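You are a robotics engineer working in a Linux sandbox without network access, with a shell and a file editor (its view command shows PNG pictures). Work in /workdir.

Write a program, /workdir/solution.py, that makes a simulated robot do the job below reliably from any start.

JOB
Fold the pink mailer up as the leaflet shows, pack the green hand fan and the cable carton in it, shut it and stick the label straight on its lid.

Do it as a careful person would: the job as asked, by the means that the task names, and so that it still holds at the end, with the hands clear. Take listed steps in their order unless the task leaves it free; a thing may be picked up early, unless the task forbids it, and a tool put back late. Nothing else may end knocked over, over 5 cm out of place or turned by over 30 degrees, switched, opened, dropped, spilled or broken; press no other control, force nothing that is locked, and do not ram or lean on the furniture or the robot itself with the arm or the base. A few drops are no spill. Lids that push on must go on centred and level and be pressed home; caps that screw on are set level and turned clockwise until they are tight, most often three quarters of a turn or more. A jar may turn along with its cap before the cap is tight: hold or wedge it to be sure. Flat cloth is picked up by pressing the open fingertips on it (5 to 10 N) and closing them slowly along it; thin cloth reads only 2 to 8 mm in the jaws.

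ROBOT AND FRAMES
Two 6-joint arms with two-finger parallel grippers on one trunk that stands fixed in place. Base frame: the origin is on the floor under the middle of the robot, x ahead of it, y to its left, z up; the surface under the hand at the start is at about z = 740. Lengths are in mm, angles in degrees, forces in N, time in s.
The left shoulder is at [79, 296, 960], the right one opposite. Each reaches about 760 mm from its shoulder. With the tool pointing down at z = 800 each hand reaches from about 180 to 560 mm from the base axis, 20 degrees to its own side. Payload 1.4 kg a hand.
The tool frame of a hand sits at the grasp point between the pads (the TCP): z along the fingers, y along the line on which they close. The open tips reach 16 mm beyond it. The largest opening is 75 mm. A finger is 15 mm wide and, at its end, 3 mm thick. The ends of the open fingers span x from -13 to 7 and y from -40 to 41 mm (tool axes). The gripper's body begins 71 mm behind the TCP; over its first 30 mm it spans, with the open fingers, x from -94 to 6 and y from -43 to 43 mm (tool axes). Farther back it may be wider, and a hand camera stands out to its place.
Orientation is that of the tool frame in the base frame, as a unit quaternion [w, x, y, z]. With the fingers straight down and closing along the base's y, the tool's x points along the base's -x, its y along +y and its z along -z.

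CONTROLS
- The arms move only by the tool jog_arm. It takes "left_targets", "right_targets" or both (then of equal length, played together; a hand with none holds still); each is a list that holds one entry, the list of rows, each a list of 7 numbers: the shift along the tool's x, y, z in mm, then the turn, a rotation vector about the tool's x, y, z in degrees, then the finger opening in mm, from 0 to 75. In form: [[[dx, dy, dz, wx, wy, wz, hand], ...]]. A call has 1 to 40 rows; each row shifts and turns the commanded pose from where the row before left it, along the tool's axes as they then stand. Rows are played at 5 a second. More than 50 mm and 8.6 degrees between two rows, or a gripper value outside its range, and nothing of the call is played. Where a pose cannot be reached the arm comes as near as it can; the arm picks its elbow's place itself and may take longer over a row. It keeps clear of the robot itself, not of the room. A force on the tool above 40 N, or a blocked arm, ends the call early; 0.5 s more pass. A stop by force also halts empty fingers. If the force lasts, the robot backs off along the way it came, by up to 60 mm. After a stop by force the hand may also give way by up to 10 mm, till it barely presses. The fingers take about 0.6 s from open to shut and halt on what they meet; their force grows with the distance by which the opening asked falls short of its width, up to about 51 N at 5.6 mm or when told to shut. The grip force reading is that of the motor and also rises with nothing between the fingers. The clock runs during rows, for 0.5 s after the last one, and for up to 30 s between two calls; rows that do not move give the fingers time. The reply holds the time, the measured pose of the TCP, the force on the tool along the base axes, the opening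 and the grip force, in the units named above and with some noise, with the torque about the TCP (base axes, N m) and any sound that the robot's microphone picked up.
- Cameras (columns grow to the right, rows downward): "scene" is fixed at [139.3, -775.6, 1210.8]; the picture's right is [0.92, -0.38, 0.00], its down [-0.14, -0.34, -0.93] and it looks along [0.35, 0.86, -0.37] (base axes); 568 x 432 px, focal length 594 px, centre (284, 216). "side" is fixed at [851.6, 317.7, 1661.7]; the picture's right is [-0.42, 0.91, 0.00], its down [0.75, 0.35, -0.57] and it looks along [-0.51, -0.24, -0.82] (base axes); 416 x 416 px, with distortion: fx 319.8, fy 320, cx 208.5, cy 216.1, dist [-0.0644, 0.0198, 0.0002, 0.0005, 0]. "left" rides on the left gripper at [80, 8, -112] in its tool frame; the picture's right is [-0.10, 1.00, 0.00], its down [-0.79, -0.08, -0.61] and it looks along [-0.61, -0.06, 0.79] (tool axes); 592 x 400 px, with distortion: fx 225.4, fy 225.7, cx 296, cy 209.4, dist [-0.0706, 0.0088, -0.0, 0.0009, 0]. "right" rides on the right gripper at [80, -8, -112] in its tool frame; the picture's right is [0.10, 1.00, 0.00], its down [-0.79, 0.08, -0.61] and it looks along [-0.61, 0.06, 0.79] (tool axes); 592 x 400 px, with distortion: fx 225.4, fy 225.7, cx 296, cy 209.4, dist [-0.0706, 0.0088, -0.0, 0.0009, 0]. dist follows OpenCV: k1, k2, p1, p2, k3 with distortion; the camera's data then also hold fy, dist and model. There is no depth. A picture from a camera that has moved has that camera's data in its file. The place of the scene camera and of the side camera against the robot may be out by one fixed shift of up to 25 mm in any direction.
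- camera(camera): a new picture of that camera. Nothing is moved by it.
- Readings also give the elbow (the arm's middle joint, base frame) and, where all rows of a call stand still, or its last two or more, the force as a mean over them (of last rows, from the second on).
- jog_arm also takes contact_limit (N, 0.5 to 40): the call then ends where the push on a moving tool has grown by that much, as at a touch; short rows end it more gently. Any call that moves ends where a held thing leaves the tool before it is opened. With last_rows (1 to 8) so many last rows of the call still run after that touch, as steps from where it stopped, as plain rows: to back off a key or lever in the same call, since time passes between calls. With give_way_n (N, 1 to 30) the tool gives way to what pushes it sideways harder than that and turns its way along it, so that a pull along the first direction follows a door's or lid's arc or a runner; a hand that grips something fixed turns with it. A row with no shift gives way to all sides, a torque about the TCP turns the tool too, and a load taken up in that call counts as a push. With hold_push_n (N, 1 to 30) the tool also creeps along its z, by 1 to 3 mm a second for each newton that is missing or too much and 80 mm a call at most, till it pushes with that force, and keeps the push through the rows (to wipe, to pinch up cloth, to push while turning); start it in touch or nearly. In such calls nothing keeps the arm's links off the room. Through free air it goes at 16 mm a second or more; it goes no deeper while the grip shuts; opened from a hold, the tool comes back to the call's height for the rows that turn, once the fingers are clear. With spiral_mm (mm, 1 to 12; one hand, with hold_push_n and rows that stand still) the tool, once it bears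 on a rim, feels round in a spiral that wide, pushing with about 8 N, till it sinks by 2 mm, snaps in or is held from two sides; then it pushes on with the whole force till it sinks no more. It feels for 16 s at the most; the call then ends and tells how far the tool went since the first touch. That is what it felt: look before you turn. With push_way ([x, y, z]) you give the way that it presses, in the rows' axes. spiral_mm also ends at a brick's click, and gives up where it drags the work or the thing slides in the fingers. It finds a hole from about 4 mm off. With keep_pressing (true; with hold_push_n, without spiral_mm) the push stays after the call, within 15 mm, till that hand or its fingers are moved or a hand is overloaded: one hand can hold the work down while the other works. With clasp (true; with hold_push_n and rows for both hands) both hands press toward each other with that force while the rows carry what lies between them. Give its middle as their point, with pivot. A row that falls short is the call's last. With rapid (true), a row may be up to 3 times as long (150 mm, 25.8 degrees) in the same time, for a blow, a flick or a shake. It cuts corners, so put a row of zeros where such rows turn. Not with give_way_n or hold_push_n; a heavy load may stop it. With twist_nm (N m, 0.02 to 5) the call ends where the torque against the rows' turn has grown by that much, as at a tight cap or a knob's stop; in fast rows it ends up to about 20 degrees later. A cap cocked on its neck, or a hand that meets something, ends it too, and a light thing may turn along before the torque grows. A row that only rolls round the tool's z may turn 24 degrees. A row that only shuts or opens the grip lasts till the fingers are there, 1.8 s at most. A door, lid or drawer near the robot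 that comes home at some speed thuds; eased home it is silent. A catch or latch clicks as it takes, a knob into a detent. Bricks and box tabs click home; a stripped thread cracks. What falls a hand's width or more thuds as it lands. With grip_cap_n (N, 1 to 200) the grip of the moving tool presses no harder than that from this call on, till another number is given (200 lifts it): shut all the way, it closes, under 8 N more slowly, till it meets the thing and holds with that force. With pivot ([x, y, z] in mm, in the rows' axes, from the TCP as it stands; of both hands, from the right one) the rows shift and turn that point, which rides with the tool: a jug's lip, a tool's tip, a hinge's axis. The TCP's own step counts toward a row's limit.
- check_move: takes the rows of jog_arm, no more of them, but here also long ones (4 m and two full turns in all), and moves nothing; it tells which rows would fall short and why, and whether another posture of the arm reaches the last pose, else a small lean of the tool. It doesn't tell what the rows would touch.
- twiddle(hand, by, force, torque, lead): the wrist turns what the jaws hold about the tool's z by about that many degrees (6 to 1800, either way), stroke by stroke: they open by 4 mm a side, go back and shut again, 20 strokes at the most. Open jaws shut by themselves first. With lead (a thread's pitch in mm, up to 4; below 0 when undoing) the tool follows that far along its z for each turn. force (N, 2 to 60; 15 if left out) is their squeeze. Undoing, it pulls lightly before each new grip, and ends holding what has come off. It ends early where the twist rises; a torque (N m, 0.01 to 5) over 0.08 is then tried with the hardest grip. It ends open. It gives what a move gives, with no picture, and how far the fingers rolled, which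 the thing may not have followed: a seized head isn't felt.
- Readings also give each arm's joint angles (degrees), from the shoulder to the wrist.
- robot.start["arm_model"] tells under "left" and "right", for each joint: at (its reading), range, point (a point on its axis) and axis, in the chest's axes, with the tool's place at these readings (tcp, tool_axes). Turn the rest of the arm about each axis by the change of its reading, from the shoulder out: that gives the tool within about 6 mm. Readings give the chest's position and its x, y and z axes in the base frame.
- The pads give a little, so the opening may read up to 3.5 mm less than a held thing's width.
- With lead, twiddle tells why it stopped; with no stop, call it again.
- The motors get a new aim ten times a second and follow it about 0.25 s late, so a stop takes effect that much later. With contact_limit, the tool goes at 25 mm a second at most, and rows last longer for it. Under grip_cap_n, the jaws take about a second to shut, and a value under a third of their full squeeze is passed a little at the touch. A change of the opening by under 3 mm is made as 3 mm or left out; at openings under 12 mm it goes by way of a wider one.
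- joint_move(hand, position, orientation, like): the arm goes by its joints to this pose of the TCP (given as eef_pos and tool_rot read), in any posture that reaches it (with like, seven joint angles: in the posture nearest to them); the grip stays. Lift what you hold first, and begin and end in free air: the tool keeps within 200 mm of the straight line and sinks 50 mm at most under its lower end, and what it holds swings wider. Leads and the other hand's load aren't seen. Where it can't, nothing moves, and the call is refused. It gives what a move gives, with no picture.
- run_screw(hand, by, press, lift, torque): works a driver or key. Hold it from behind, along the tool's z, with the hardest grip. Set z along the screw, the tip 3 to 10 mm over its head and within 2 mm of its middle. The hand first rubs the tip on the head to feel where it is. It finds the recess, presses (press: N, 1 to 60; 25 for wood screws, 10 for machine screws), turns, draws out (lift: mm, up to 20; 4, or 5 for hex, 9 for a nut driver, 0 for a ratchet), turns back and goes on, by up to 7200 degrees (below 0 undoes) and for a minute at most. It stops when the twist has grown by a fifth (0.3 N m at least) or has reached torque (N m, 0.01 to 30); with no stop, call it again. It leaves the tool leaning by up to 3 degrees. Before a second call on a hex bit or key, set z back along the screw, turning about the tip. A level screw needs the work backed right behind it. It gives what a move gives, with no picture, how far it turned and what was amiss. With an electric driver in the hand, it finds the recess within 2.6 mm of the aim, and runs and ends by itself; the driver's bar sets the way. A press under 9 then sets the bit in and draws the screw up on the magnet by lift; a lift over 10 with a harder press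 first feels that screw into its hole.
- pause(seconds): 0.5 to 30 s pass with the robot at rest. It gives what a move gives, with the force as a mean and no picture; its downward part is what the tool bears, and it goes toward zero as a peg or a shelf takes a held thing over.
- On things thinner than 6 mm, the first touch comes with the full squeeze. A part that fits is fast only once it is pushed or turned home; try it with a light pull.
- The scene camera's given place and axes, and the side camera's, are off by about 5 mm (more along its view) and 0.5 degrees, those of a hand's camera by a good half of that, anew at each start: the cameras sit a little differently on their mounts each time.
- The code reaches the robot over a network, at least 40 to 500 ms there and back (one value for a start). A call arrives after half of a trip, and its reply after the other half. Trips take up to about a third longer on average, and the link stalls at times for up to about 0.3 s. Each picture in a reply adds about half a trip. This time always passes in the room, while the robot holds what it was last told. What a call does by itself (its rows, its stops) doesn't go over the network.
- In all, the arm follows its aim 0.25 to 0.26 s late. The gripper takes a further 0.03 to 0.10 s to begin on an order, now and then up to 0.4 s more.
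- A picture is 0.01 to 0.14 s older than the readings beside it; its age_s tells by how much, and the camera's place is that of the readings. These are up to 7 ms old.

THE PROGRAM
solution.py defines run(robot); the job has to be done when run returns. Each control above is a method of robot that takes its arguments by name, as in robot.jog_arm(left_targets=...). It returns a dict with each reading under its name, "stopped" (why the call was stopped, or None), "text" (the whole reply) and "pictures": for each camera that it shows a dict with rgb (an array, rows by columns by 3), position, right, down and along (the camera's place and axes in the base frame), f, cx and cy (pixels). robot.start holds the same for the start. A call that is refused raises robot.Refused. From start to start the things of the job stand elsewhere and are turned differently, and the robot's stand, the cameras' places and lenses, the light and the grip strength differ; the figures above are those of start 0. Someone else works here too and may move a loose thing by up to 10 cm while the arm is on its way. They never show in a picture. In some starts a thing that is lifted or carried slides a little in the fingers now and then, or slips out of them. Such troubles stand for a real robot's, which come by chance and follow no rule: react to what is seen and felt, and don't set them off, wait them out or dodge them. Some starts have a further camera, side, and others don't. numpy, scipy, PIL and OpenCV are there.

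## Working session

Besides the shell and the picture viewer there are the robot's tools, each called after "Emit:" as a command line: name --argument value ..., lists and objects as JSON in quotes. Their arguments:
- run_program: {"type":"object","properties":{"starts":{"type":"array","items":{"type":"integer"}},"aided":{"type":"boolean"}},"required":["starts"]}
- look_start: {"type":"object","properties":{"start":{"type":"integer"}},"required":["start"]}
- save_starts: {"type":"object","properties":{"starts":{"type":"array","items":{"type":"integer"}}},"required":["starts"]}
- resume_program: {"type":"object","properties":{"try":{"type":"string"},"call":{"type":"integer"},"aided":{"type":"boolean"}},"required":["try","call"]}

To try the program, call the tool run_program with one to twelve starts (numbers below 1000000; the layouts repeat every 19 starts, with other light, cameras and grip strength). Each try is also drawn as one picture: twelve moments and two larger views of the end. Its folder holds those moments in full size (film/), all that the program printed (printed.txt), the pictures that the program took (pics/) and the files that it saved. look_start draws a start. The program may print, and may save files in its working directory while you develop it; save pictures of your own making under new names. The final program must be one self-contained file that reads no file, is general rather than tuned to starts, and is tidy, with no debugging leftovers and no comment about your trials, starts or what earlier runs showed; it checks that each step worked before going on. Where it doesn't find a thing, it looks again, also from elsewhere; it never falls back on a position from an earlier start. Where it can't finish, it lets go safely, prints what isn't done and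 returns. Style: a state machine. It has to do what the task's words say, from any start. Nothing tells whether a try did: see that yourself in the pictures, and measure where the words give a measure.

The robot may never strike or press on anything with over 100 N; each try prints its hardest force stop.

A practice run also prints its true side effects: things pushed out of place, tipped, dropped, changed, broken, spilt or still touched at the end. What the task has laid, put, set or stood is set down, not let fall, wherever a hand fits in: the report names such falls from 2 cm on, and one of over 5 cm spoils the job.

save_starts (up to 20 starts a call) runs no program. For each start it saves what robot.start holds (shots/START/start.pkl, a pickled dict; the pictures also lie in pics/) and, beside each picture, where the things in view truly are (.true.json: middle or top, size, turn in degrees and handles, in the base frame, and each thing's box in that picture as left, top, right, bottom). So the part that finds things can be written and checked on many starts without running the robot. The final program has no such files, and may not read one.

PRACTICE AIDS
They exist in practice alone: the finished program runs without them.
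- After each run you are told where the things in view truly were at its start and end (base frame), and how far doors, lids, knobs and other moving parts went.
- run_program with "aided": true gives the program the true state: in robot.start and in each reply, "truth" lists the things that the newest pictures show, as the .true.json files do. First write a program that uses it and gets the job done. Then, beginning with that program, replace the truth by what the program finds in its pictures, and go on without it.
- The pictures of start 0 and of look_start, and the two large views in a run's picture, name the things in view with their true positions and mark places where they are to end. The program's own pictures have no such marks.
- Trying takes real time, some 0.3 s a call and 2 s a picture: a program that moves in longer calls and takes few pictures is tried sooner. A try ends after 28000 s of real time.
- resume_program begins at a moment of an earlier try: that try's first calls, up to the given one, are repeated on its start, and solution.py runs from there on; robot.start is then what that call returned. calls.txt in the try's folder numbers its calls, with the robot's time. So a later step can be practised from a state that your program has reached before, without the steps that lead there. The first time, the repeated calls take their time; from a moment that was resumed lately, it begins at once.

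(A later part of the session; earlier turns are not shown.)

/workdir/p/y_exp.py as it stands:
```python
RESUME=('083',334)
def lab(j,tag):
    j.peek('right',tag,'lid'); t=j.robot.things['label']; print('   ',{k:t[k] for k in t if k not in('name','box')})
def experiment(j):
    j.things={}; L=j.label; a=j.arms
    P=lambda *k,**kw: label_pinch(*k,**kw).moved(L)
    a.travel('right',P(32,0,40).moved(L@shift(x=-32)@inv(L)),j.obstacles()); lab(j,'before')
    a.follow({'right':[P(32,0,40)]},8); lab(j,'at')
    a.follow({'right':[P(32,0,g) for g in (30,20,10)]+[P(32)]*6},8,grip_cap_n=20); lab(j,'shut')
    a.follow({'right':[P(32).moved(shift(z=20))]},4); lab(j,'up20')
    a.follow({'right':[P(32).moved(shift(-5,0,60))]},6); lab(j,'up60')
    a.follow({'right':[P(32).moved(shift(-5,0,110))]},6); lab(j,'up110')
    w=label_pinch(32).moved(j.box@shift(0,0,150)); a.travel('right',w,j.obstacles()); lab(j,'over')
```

View /workdir/tmp/a.png

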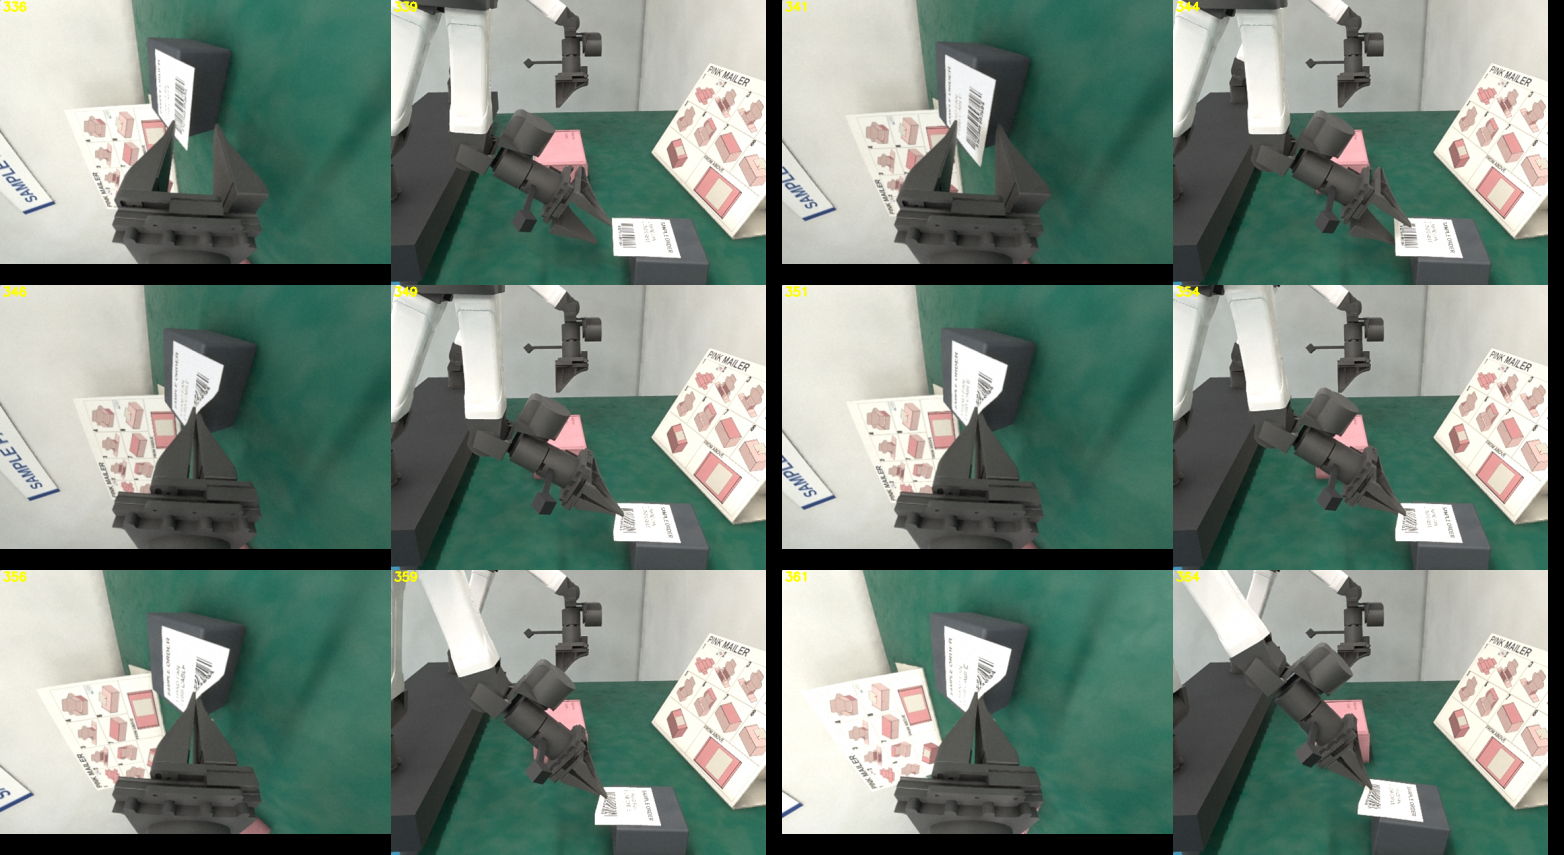

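```bash
cd /workdir && wc -l p/*.py && cat b.sh && cat p/a_geo.py p/b_mailer.py
```

```text
  224 p/a_geo.py
   71 p/b_mailer.py
  232 p/c_track.py
  125 p/d_plan.py
   98 p/e_arms.py
  169 p/f_ways.py
   31 p/g_goods.py
    7 p/h_label.py
  344 p/j_job.py
  109 p/x_dev.py
   13 p/y_exp.py
 1423 total
# usage: sh b.sh [nodry] < experiment.py   (defines RESUME and experiment(j))
cd /workdir; cat > p/y_exp.py; cat p/[a-y]_*.py > solution.py; [ "$1" = nodry ] || python3 t/dry.py 2>&1 | tail -14
"""Fold a roll-end mailer, pack a fan and a carton in it, shut it and label it.

Lengths are in mm, angles in degrees, forces in N. Poses are 4 x 4 matrices. The mailer's frame
lies under the middle of its base, with X toward the lid, Y to the left and Z up.
"""
import re
from typing import NamedTuple

import cv2
import numpy as np
from scipy.ndimage import map_coordinates
from scipy.sparse.csgraph import dijkstra
from scipy.spatial.transform import Rotation

HANDS = ('left', 'right')
SIDE = {'left': 1, 'right': -1}
OTHER = {'left': 'right', 'right': 'left'}
TABLE = 740.
EYE = np.eye(4)


class Trouble(Exception):
    """A step did not go as it should."""


# ---------------------------------------------------------------- geometry

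def sind(a):
    return np.sin(np.radians(a))


def cosd(a):
    return np.cos(np.radians(a))


def norm(v):
    return np.linalg.norm(v, axis=-1)


def unit(v):
    v = np.asarray(v, float)
    return v / (norm(v)[..., None] + 1e-12)


def wrap(a, period=360):
    return (a + period / 2) % period - period / 2


def rot(axis, deg):
    """Turn about 'x', 'y' or 'z'; an array of angles gives a stack of matrices."""
    k = 'xyz'.index(axis)
    i, j = (k + 1) % 3, (k + 2) % 3
    R = np.zeros(np.shape(deg) + (3, 3))
    R[..., k, k] = 1
    R[..., i, i] = R[..., j, j] = cosd(deg)
    R[..., j, i] = sind(deg)
    R[..., i, j] = -R[..., j, i]
    return R


def from_rotvec(v):
    return cv2.Rodrigues(np.radians(np.asarray(v, float)))[0]


def to_rotvec(R):
    return np.degrees(Rotation.from_matrix(R).as_rotvec())


def pose(R=np.eye(3), p=(0, 0, 0)):
    T = np.eye(4)
    T[:3, :3], T[:3, 3] = R, p
    return T


def shift(x=0., y=0., z=0.):
    return pose(p=(x, y, z))


def on_table(x, y, yaw, z=0.):
    return pose(rot('z', yaw), (x, y, TABLE + z))


def yaw_of(T):
    return np.degrees(np.arctan2(T[1, 0], T[0, 0]))


def inv(T):
    return pose(T[:3, :3].T, -T[:3, :3].T @ T[:3, 3])


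def apply(T, points):
    return np.asarray(points, float) @ T[:3, :3].T + T[:3, 3]


def blend(A, B, t):
    R = A[:3, :3] @ from_rotvec(t * to_rotvec(A[:3, :3].T @ B[:3, :3]))
    return pose(R, A[:3, 3] + t * (B[:3, 3] - A[:3, 3]))


def inside(outline, points):
    """Which 2D points lie in the polygon."""
    a, b = outline[None], np.roll(outline, -1, 0)[None]
    x, y = points[:, :1], points[:, 1:2]
    slope = (b[..., 0] - a[..., 0]) / (b[..., 1] - a[..., 1] + 1e-9)
    crossed = ((a[..., 1] > y) != (b[..., 1] > y)) & (x < a[..., 0] + (y - a[..., 1]) * slope)
    return crossed.sum(1) % 2 == 1


# ---------------------------------------------------------------- the arms' kinematics

JOINT_RANGE = np.array([[-148, 173], [-88, 118], [22, 175], [-88, 88], [2, 178], [-118, 118]], float)
JOINT_STIFFNESS = np.array([80, 80, 80, 10, 10, 10.])  # N m per radian
LINKS = np.array([[0, 0, 0], [20.1, 0, 0], [0, 0, 264], [-60, 0, 244.9], [0, 0, 74.4], [0, 0, 0]])
WRIST_TO_TCP = np.array([44.1, 0, 165.8])
TIP = np.array([0, 0, 16.])
DOWN = np.diag([-1., 1, -1])


def shoulder(hand):
    return np.array([60, 300 * SIDE[hand], 960.])


def chain(hand, q):
    """Origin, axis and orientation of each of the six joints; q may be a stack of postures."""
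    s = -SIDE[hand]
    R, p, joints = np.eye(3), shoulder(hand), []
    for j, (axis, sign, zero) in enumerate(zip('zyyyxz', (s, 1, 1, 1, s, s), (0, 0, 0, 0, 90, 0))):
        p = p + R @ LINKS[j]
        R = R @ rot(axis, sign * (q[..., j] - zero))
        joints.append((p, sign * R[..., 'xyz'.index(axis)], R))
    return joints


def fk(hand, q):
    p, _, R = chain(hand, q)[-1]
    return pose(R, p + R @ WRIST_TO_TCP)


def ik(hand, T):
    """Joint angles for a tool pose; one that is too far away gives an elbow angle out of range."""
    s = -SIDE[hand]
    wrist = T[:3, 3] - T[:3, :3] @ WRIST_TO_TCP - shoulder(hand)
    azimuth = np.degrees(np.arctan2(wrist[1], wrist[0]))
    M = rot('z', -azimuth) @ T[:3, :3]
    pitch = np.arctan2(M[0, 2], M[2, 2]) % (2 * np.pi)
    yaw = np.degrees(np.arcsin(np.clip(-M[1, 2], -1, 1)))
    roll = np.degrees(np.arctan2(M[1, 0], M[1, 1]))
    r = np.hypot(*wrist[:2]) - LINKS[1, 0] - LINKS[4, 2] * np.sin(pitch)
    z = wrist[2] - LINKS[4, 2] * np.cos(pitch)
    upper, fore = norm(LINKS[2]), norm(LINKS[3])
    c = (r * r + z * z - upper ** 2 - fore ** 2) / (2 * upper * fore)
    bend = np.arccos(np.clip(c, -1, 1))
    q1 = np.degrees(np.arctan2(r, z) - np.arctan2(fore * np.sin(bend), upper + fore * np.cos(bend)))
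    q2 = np.degrees(bend + np.arctan2(-LINKS[3, 0], LINKS[3, 2])) - 500 * max(c - 1, 0)
    return np.array([s * azimuth, q1, q2, np.degrees(pitch) - q1 - q2, 90 + s * yaw, s * roll])


def joint_margin(q):
    return np.minimum(q - JOINT_RANGE[:, 0], JOINT_RANGE[:, 1] - q).min(-1)


def read_pose(reply, hand):
    R = Rotation.from_quat(np.roll(reply[hand + '_tool_rot'], -1)).as_matrix()
    return pose(R, reply[hand + '_eef_pos'])


def gravity_torque(hand, q):
    """Torque of the arm's own weight about each joint, in N m."""
    joints = chain(hand, q)
    masses = np.array([0, 1.2, 1., .45, .35, .9])
    offsets = [[0, 0, 0], [0, 0, 130], [-50, 0, 120], [0, 0, 55], [0, 0, 5], [5, 0, 70]]
    centres = np.array([p + R @ o for (p, _, R), o in zip(joints, offsets)])
    torque = np.zeros(6)
    for j in range(1, 5):
        origin, axis, _ = joints[j]
        arm = masses[j:] @ (centres[j:] - origin)
        torque[j] = 9.81e-3 * (arm[0] * axis[1] - arm[1] * axis[0])
    return torque


def lean(tail, deg, camera):
    """Tool that leans by deg with its tail toward one azimuth; upright, its camera is toward the other."""
    return rot('z', tail) @ rot('y', deg) @ rot('z', camera - 180 - tail) @ DOWN


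class Way(NamedTuple):
    """A tool pose and finger opening, perhaps with a force to exert at a point."""
    pose: np.ndarray
    grip: float = 0.
    point: np.ndarray = np.zeros(3)
    force: np.ndarray = np.zeros(3)

    def moved(self, T):
        return Way(T @ self.pose, self.grip, apply(T, self.point), T[:3, :3] @ self.force)

    def backed(self, mm):
        return Way(self.pose @ shift(z=-mm), self.grip)

    def gripping(self, grip):
        return self._replace(grip=grip)

    def pushing(self, *force):
        return self._replace(force=np.array(force, float))

    def mirrored(self):
        M = np.diag([1., -1, 1, 1])
        return Way(M @ self.pose @ M, self.grip, self.point * [1, -1, 1], self.force * [1, -1, 1])


def way(point, R, grip=0., at=TIP, force=(0, 0, 0)):
    """The way that puts the tool's own point `at` on the given point."""
    point = np.array(point, float)
    return Way(pose(R, point - R @ np.array(at, float)), grip, point, np.array(force, float))


def toward(a, b, n):
    """Ways that lead from a to b in so many steps, the opening and the force with them."""
    return [Way(blend(a.pose, b.pose, t), *(u + t * (v - u) for u, v in zip(a[1:], b[1:]))) for t in np.arange(1, n + 1) / n]


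def pad(grip, finger):
    """End of the pad of the finger on the tool's +y (1) or -y (-1) side."""
    return np.array([0, finger * grip / 2, TIP[2]])


# ---------------------------------------------------------------- the mailer

CARD = 3.


class Panel(NamedTuple):
    """A flat part of the blank; a positive angle folds it up about its hinge."""
    parent: str
    hinge: np.ndarray
    axis: np.ndarray
    outline: np.ndarray
    folds: tuple


def make_panels():
    panels = {}

    def add(name, parent, hinge, axis, outline, folds):
        panels[name] = Panel(parent, np.array([*hinge, CARD / 2]), np.array([*axis, 0.]),
                             np.array(outline, float), folds)

    def both(half):
        return half + [(x, -y) for x, y in half[::-1]]

    add('base', '', (0, 0), (0, 1), both([(-61.5, 113.3), (61.5, 113.3)]), (0, 1, 2, 3))
    add('front', 'base', (-61.5, 0), (0, 1),
        both([(-126, 4), (-130, 9), (-136.5, 10.7), (-136.5, 110), (-61.5, 110)]), (3, 4, 5))
    add('back', 'base', (61.5, 0), (0, -1), both([(61.5, 110), (136.5, 110)]), (0, 1, 2, 3))
    add('lid', 'back', (136.5, 0), (0, -1), both([(136.5, 102), (256.5, 102)]), (0, 1, 2, 3))
    add('tuck', 'lid', (256.5, 0), (0, -1),
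        both([(256.5, 97.6), (305, 97.6), (314, 95.8), (320, 91.5), (324, 85.5), (325.8, 77)]), (11,))
    ear = [(64.3, 110), (64.3, 164), (67, 167), (118.5, 167), (132, 143), (134.5, 110)]
    wing = [(139, 102), (139.5, 112), (143, 122), (154.6, 139.3), (174.3, 156.7), (191, 168),
            (228.5, 168), (250, 102)]
    outer = [(-63.2, 113.3), (-63.2, 188.3), (63.2, 188.3), (63.2, 113.3)]
    top = [(-59.3, 188.3), (-59.3, 195.3), (59.3, 195.3), (59.3, 188.3)]
    inner = [(-59.2, 195.3), (-56.4, 267), (-44, 267), (-42, 270), (-22, 270), (-20, 267),
             (20, 267), (22, 270), (42, 270), (44, 267), (56.4, 267), (59.2, 195.3)]
    for hand, s in SIDE.items():
        for name, parent, outline, folds in (
                ('front ear', 'front', [(-x, y) for x, y in ear], (5,)),
                ('back ear', 'back', ear, (5,)),
                ('wing', 'lid', wing, (7,)),
                ('outer', 'base', outer, (1, 3)),
                ('top', f'{hand} outer', top, (1, 3)),
                ('inner', f'{hand} top', inner, (11,))):
            add(f'{hand} {name}', parent, (0, s * outline[0][1]), (s, 0),
                [(x, s * y) for x, y in outline], folds)
    return panels


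PANELS = make_panels()
HINGES = list(PANELS)[1:]
FLAT = dict.fromkeys(HINGES, 0.)


def panel_poses(base, angles):
    """Pose of every panel's flat coordinates."""
    poses = {'base': base}
    for name in HINGES:
        panel = PANELS[name]
        R = from_rotvec(panel.axis * angles[name])
        poses[name] = poses[panel.parent] @ pose(R, panel.hinge - R @ panel.hinge)
    return poses


def lineage(name):
    """The hinges between a panel and the base."""
    return [] if name == 'base' else [name] + lineage(PANELS[name].parent)
```

```bash
cd /workdir && cat p/e_arms.py p/f_ways.py p/g_goods.py p/h_label.py
```

```text
# ---------------------------------------------------------------- motion

class Arms:
    """Moves the hands through true poses, by way of the tracker's model of the arms' errors."""

    def __init__(self, robot, tracker):
        self.robot, self.tracker = robot, tracker
        self.reply = robot.start
        self.aim = {h: read_pose(self.reply, h) for h in HANDS}
        self.grip = {h: float(np.clip(self.reply[h + '_width'], 0, 75)) for h in HANDS}
        self.load = dict.fromkeys(HANDS, NO_LOAD)
        self.clicks = 0

    def reading(self, hand):
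        return read_pose(self.reply, hand)

    def where(self, hand):
        return self.tracker.true_pose(hand, self.reading(hand))

    def width(self, hand):
        return self.reply[hand + '_width']

    def balls(self, hand):
        return arm_balls(hand, ik(hand, self.where(hand)), self.grip[hand], self.load[hand])

    def aim_for(self, hand, w):
        """The command that gives the way's pose, led beyond it so that the soft joints exert its force."""
        T = self.tracker.command(hand, w.pose)
        if not w.force.any():
            return T
        q = ik(hand, T)
        point = apply(T @ inv(w.pose), w.point)
        torque = np.array([axis @ np.cross(point - origin, w.force) for origin, axis, _ in chain(hand, q)])
        return fk(hand, q + np.degrees(torque / 1000 / JOINT_STIFFNESS))

    def rows(self, aims, step=15., turn=5.):
        """Rows of at most so much that lead one hand or both through lists of (aim, opening)."""
        aims = {h: [(self.aim[h], 0)] + aims[h] for h in aims}
        rows = {h: [] for h in aims}
        for legs in zip(*[zip(a, a[1:]) for a in aims.values()]):
            moves = [inv(A) @ B for (A, _), (B, _) in legs]
            n = int(max(max(norm(D[:3, 3]) / step, norm(to_rotvec(D[:3, :3])) / turn) for D in moves)) + 1
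            for hand, ((A, _), (B, grip)) in zip(aims, legs):
                rows[hand] += [(blend(A, B, (i + 1) / n), grip) for i in range(n)]
        return rows

    def follow(self, ways, step=15., turn=5., **options):
        """Straight moves through the ways of one hand or both."""
        self.play(self.rows({h: [(self.aim_for(h, w), w.grip) for w in ways[h]] for h in ways}, step, turn), **options)

    def travel(self, hand, w, blocks, step=40.):
        """Go to a way on a path that keeps clear of the blocks and of the other arm."""
        other = self.balls(OTHER[hand])
        widest = max(w.grip, self.grip[hand])

        def gaps(Q):
            return clearances(*arm_balls(hand, Q, widest, self.load[hand]), blocks, other)

        start, goal = ik(hand, self.tracker.true_pose(hand, self.aim[hand])), ik(hand, w.pose)
        if joint_margin(goal) < 0:
            raise Trouble(f'the {hand} arm cannot reach that far')
        path = [ik(hand, self.tracker.command(hand, fk(hand, q))) for q in find_path(hand, start, goal, gaps)]
        rows = []
        for a, b in zip(path, path[1:]):
            fine = [fk(hand, q) for q in np.linspace(a, b, 11)]
            moves = [inv(A) @ B for A, B in zip(fine, fine[1:])]
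            n = int(10 * max(max(norm(D[:3, 3]) / step, norm(to_rotvec(D[:3, :3])) * 5 / step) for D in moves)) + 1
            rows += [(fk(hand, q), w.grip) for q in [*np.linspace(a, b, n + 1)[1:], b]]
        self.play({hand: rows})

    def play(self, rows, **options):
        """Send (aim, opening) rows; raises Trouble if the robot ends them early."""
        for hand in rows:
            if min(joint_margin(ik(hand, T)) for T, _ in rows[hand]) < -2:
                raise Trouble(f'the {hand} arm cannot make that move')
        done = 0
        while done < max(map(len, rows.values())):
            targets = {}
            for hand in rows:
                steps = []
                for T, grip in rows[hand][done:done + 40]:
                    D = inv(self.aim[hand]) @ T
                    steps.append([*map(float, D[:3, 3]), *map(float, to_rotvec(D[:3, :3])), float(grip)])
                    self.aim[hand], self.grip[hand] = T, grip
                targets[hand + '_targets'] = [steps]
            self.reply = self.robot.jog_arm(**targets, **options)
            self.clicks += self.reply['text'].count('click')
            stop = self.reply['stopped'] or 'out of reach' * ('out of reach' in self.reply['text'])
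            if not stop:
                done += 40
                continue
            meant, self.aim = self.aim, {h: self.reading(h) for h in HANDS}
            slip = re.search(r'row (\d+) .*held thing left', stop)
            if not slip or any(len(self.load[h]) for h in rows):
                raise Trouble(f'the move was stopped: {stop}')
            done += int(slip[1])
            self.play(self.rows({h: [rows[h][done - 1] if h in rows else (meant[h], self.grip[h])] for h in HANDS}))

# ---------------------------------------------------------------- ways of the left hand in the mailer's frame

FINGER_CORNERS = np.array([(x, y, z) for z in np.arange(16, -20, -3.)
                           for x in (7, np.interp(z, [-20, 16], [-38, -8]))
                           for y in (0, np.interp(z, [-20, 16], [7.3, 3]))])


def along(x, table):
    """Interpolate the other columns of a table by its first."""
    table = np.array(table, float)
    return [np.interp(x, table[:, 0], column) for column in table.T[1:]]


def against(panel, angles, spot, R, grip=0., finger=-1, force=0., within=False):
    """A finger that touches the outer face of a panel, or the inner, its tip near a spot of the flat outline."""
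    T = panel_poses(EYE, angles)[panel]
    if within:
        T = T @ shift(z=CARD) @ np.diag([1., 1, -1, 1])
    point, inward = apply(T, [*spot, 0]), T[:3, 2]
    fingers = [finger] if grip else [1, -1]
    corners = np.vstack([(FINGER_CORNERS + [0, grip / 2, 0]) * [1, s, 1] for s in fingers])
    flat = apply(inv(T) @ way(point, R, grip, pad(grip, finger)).pose, corners)
    touching = inside(PANELS[panel].outline, flat[:, :2]) | (corners[:, 2] == TIP[2])
    return way(point - inward * flat[touching, 2].max(), R, grip, pad(grip, finger), inward * force)


def pinching(panel, angles, spot, tail, grip=0.):
    """Fingers about a panel, with the tool's tail toward an azimuth in the panel's plane."""
    z, y = -np.array([cosd(tail), sind(tail), 0]), np.array([0, 0, -1.])
    return Way(panel_poses(EYE, angles)[panel] @ pose(np.c_[np.cross(y, z), y, z], (*spot, CARD / 2)), grip)


class Edge(NamedTuple):
    """A panel's cut edge, by which a pad can lift it about a hinge."""
    panel: str
    hinge: str
    spot: tuple
    push: float
    top: float

    def way(self, rise, push=0., away=0., depth=0.):
        """The pad at the edge, so far along its arc, pushing toward the hinge and bearing the fold."""
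        fold = PANELS[self.hinge]
        arm = [*self.spot, -1] - fold.hinge
        R = rot('x', np.degrees(rise / arm[1]))
        lift = np.interp(rise, [0, 2.7, 14], [-3, 0, 1.6 * (push > 0)])
        return way(fold.hinge + R @ arm + [0, away, 0], lean(90, 12, 180), 50, pad(50, 1) - [0, 0, depth], R @ [0, -push, lift])


WING_EDGE = Edge('wing', 'left wing', (208, 168), 11, 63)
FLAP_EDGE = Edge('inner', 'left top', (0, 267), 8, 80)
HOLD_LID = way((195, 85, CARD), lean(165, 15, 180), force=(0, -4, -20))
HOLD_FRONT = way((-85, 40, CARD), lean(180, 4, 90), force=(.5, 0, -14))
HOLD_BASE = way((-15, 30, CARD), lean(150, 12, 110), force=(0, 0, -20))
HOLD_FLAP = way((0, 177, CARD), lean(100, 28, 175), force=(0, 0, -20))


def at_edge(spot, camera, push=0.):
    """Shut fingertips on the table that press sideways against the blank's left edge."""
    R = lean(90, 3, camera)
    corners = np.array([(x, y, TIP[2]) for x in (-8, 7) for y in (-3, 3)])
    return way((*spot, -1), R, 0, corners[(corners @ R[1]).argmin()], (0, -push, 0))


def under_lid(angle, out=0.):
    """Shut fingers under the lid's left corner; they slide toward the back wall as it goes over."""
    R = lean(*along(angle, [(15, 102, 62, 180), (40, 104, 62, 180), (70, 92, 58, 180), (100, 88, 48, 180),
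                            (135, 70, 18, 110)]))
    spot = along(angle, [(20, 247, 86), (45, 236, 86), (60, 236, 86), (115, 195, 65), (135, 150, 50)])
    return against('lid', {**FLAT, 'back': angle}, spot, R).moved(shift(y=out))


def on_back_wall(angle, force):
    w = against('back', {**FLAT, 'back': angle}, (126, 45), lean(60, 12, 105))
    return w._replace(force=rot('y', 18) @ [0, 0, -force])


def wing_pinch(front=0., back=0., grip=0.):
    """The wing swivels in a light grip while the lid swings up, with the front wall flat on the table."""
    tail = np.interp(.7 * front + back, [0, 40, 60, 80], [97, 95, 85, 70])
    tipped = inv(panel_poses(EYE, {**FLAT, 'front': front})['front'])
    return pinching('left wing', {**FLAT, 'back': back, 'left wing': 45}, (205, 153), tail, grip).moved(tipped)


def on_front_wall(angle, force=0.):
    """The outer pad reaches a little past the front wall's top edge."""
    tilt, grip, Y = along(angle, [(30, 10, 50, -50), (100, 18, 30, -50)])
    slope = max(angle, 90 - tilt)
    edge = apply(panel_poses(EYE, {**FLAT, 'front': angle})['front'], (-136.5, Y, 0))
    push = np.clip(angle + 10, 55, 160)
    return way(edge + [11 * cosd(slope), 0, -11 * sind(slope)], lean(180, tilt, 90), grip, pad(grip, -1),
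               (force * sind(push), 0, force * cosd(push)))


EAR_LEANS = {'front': [(-20, 108, 34, 226), (60, 120, 42, 230), (120, 115, 44, 228), (165, 100, 46, 212)],
             'back': [(0, 60, 28, 186), (30, 85, 41, 195), (60, 115, 48, 210), (90, 145, 48, 212),
                      (120, 178, 44, 210), (165, 185, 44, 205)]}


def on_ear(wall, wall_angle, angle):
    """Shut fingertips low on the ear, where they hardly bear on its wall."""
    ear = f'left {wall} ear'
    return against(ear, {**FLAT, wall: wall_angle, ear: angle}, (79 if wall == 'back' else -79, 157),
                   lean(*along(angle, EAR_LEANS[wall])))


def on_wing(angle):
    return against('left wing', {**FLAT, 'back': 89, 'left wing': angle}, (205, 156), lean(150, 40, 210), within=True)


def astride(inner, z, outer, tilt=0, back=31, down=0.):
    """Fingers at the left side, leaning back from the lid: Y and height of the inner pad's end, Y of the outer one's."""
    grip = float(np.clip((outer - inner) / cosd(tilt), 0, 75))
    return way((-8, inner, z), rot('y', -back) @ lean(90, tilt, 180), grip, pad(grip, -1), (0, 0, -down))


HOLD_SIDE = way((-25, 158, CARD), lean(105, 30, 185), force=(0, 0, -18))
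HOLD_WALL = way((-2, 110, 34), rot('y', -32) @ lean(90, 0, 180), 40, force=(0, 0, -11))
ASIDE = way((0, 200, 120), lean(90, 20, 180))
ON_TOP = way((-4, 110, 79), lean(170, 8, 90))
AT_FOOT = astride(105, 18, 115)


FLAP_UP = [astride(Y, z, 0, *tilts) for Y, z, *tilts in (
    (286, 5, 45, 10), (262, 5, 45, 10), (250, 18, 46, 10), (242, 45, 48, 12), (212, 88, 48, 20), (175, 115, 42),
    (133, 127, 28), (100, 124, 18), (76, 114, 16))]
FLAP_OVER = [astride(76, 114, Y, 16) for Y in (95, 115, 135, 148)] + [
    astride(Y, z, outer, tilt, down=2) for Y, z, outer, tilt in ((60, 104, 133, 14), (51, 90, 124, 10), (48, 77, 121, 5))]
FLAP_IN = [astride(Y, z, outer, down=down) for Y, z, outer, down in (
    (49, 62, 120, 2.5), (55, 48, 119, 2.5), (65, 36, 119, 2.5), (78, 30, 118, 2), (88, 19, 118, 1))]

HOLD_RIM = way((-10, 107.5, 79), lean(95, 38, 185), force=(0, -2.5, -19))
HOLD_CORNER = way((-60, 72, 46), lean(90, 16, 90), 34, force=(3, 0, -16))
WING_LEANS = [(-12, 85, 35, 240), (20, 90, 42, 240), (55, 100, 45, 240), (90, 115, 45, 240), (120, 130, 45, 240),
              (150, 145, 45, 240), (176, 155, 47, 235)]


def behind_wing(angle, force=0.):
    angles = {**FLAT, 'back': 88, 'lid': -4 * (angle > 100), 'left wing': angle}
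    return against('left wing', angles, (205, 155), lean(*along(angle, WING_LEANS)), force=force)


def tuck_pinch(tuck, grip=0.):
    return pinching('tuck', {**FLAT, 'back': 88, 'tuck': tuck}, (308, 20), 25, grip)


def at_corner(lid, tuck, reach, back, slack=0.):
    """Jaws astride the tuck's fold: the near fingertip on the tuck, so far from the fold, the far one on the lid."""
    poses = panel_poses(EYE, {**FLAT, 'back': 90, 'lid': lid, 'tuck': tuck})
    R = rot('y', -back) @ lean(90, 10, 90)
    near = apply(poses['tuck'], (256.5 + reach, 10, -1))
    face = (apply(poses['lid'], np.linspace((258, 10, 0), (160, 10, 0), 99)) - near) @ R
    grip = min(75, face[face[:, 2] <= 0, 1].max(initial=0) + slack) if slack < 75 else 75
    on_tuck = np.interp(tuck, [38, 78], [0, 200 if slack else 150]) / reach
    on_lid = (200 - on_tuck * (reach + 120 * cosd(tuck))) / 85 * (not slack)
    return way(near, R, grip, pad(grip, -1), on_tuck * poses['tuck'][:3, 2] + on_lid * poses['lid'][:3, 2])


def on_lid(lid, back, force):
    """The far fingertip alone."""
    return against('lid', {**FLAT, 'back': 90, 'lid': lid}, (224, 10), rot('y', -back) @ lean(90, 10, 90), 75, 1, force)


TUCK_OVER = [at_corner(*key, 99) for key in ((-2, 30, 58, 18), (0, 42, 58, 18), (5, 56, 58, 18), (7, 72, 56, 18), (7, 88, 53, 16),
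                                             (6, 103, 49, 12), (6, 116, 45, 10))]
LID_DOWN = [at_corner(*key) for key in ((10, 114, 44, 10), (20, 113, 43, 12), (30, 113, 42, 15), (39, 114, 41, 19), (47, 115, 41, 23),
                                        (54, 115, 40, 26), (60, 115, 39, 27), (65, 114, 38, 28))]
LID_HOME = [on_lid(*key) for key in ((66, 24, 3), (72, 24, 3), (82, 24, 4), (90, 24, 5), (91, 24, 10))]


# ---------------------------------------------------------------- the goods

class Goods(NamedTuple):
    """A thing to pack, in a frame on the table under its middle with x along it."""
    parts: list
    spot: tuple
    width: float
    packed: np.ndarray
    lean: float

    def blocks(self, T):
        return [block(T, *part) for part in self.parts]

    def balls(self):
        balls = []
        for low, high in self.parts:
            r = (high[2] - low[2]) / 2
            axes = [np.linspace(a + .8 * r, b - .8 * r, int((b - a) / r / 1.5) + 1) for a, b in zip(low[:2], high[:2])]
            balls += [(x, y, low[2] + r, r) for x in axes[0] for y in axes[1]]
        return np.array(balls)

    def grasp(self, camera, tilt):
        """Fingers on both long sides, with the camera toward one end and the tail leaning toward it."""
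        return way(self.spot, lean(camera, tilt, camera), self.width + 26)


GOODS = {'fan': Goods([((2, -46, 0), (95, 46, 42)), ((-95, -18, 0), (2, 18, 30))], (-30, 0, 10), 36,
                      pose(rot('y', -10) @ rot('z', -90), (2, 0, 10)), 0),
         'carton': Goods([((-37.5, -20, 0), (37.5, 20, 18))], (0, 0, 4), 40, pose(p=(2, 52, 31)), 30)}


# ---------------------------------------------------------------- the label, in a frame at its middle with x away from its free end

def label_pinch(tilt, swivel=0., grip=0.):
    """The right hand's pads about the label's overhang, pointing down by tilt."""
    return way((-33, 0, 0), rot('y', tilt) @ rot('z', swivel) @ rot('y', -90) @ lean(0, 0, 270), grip)
```

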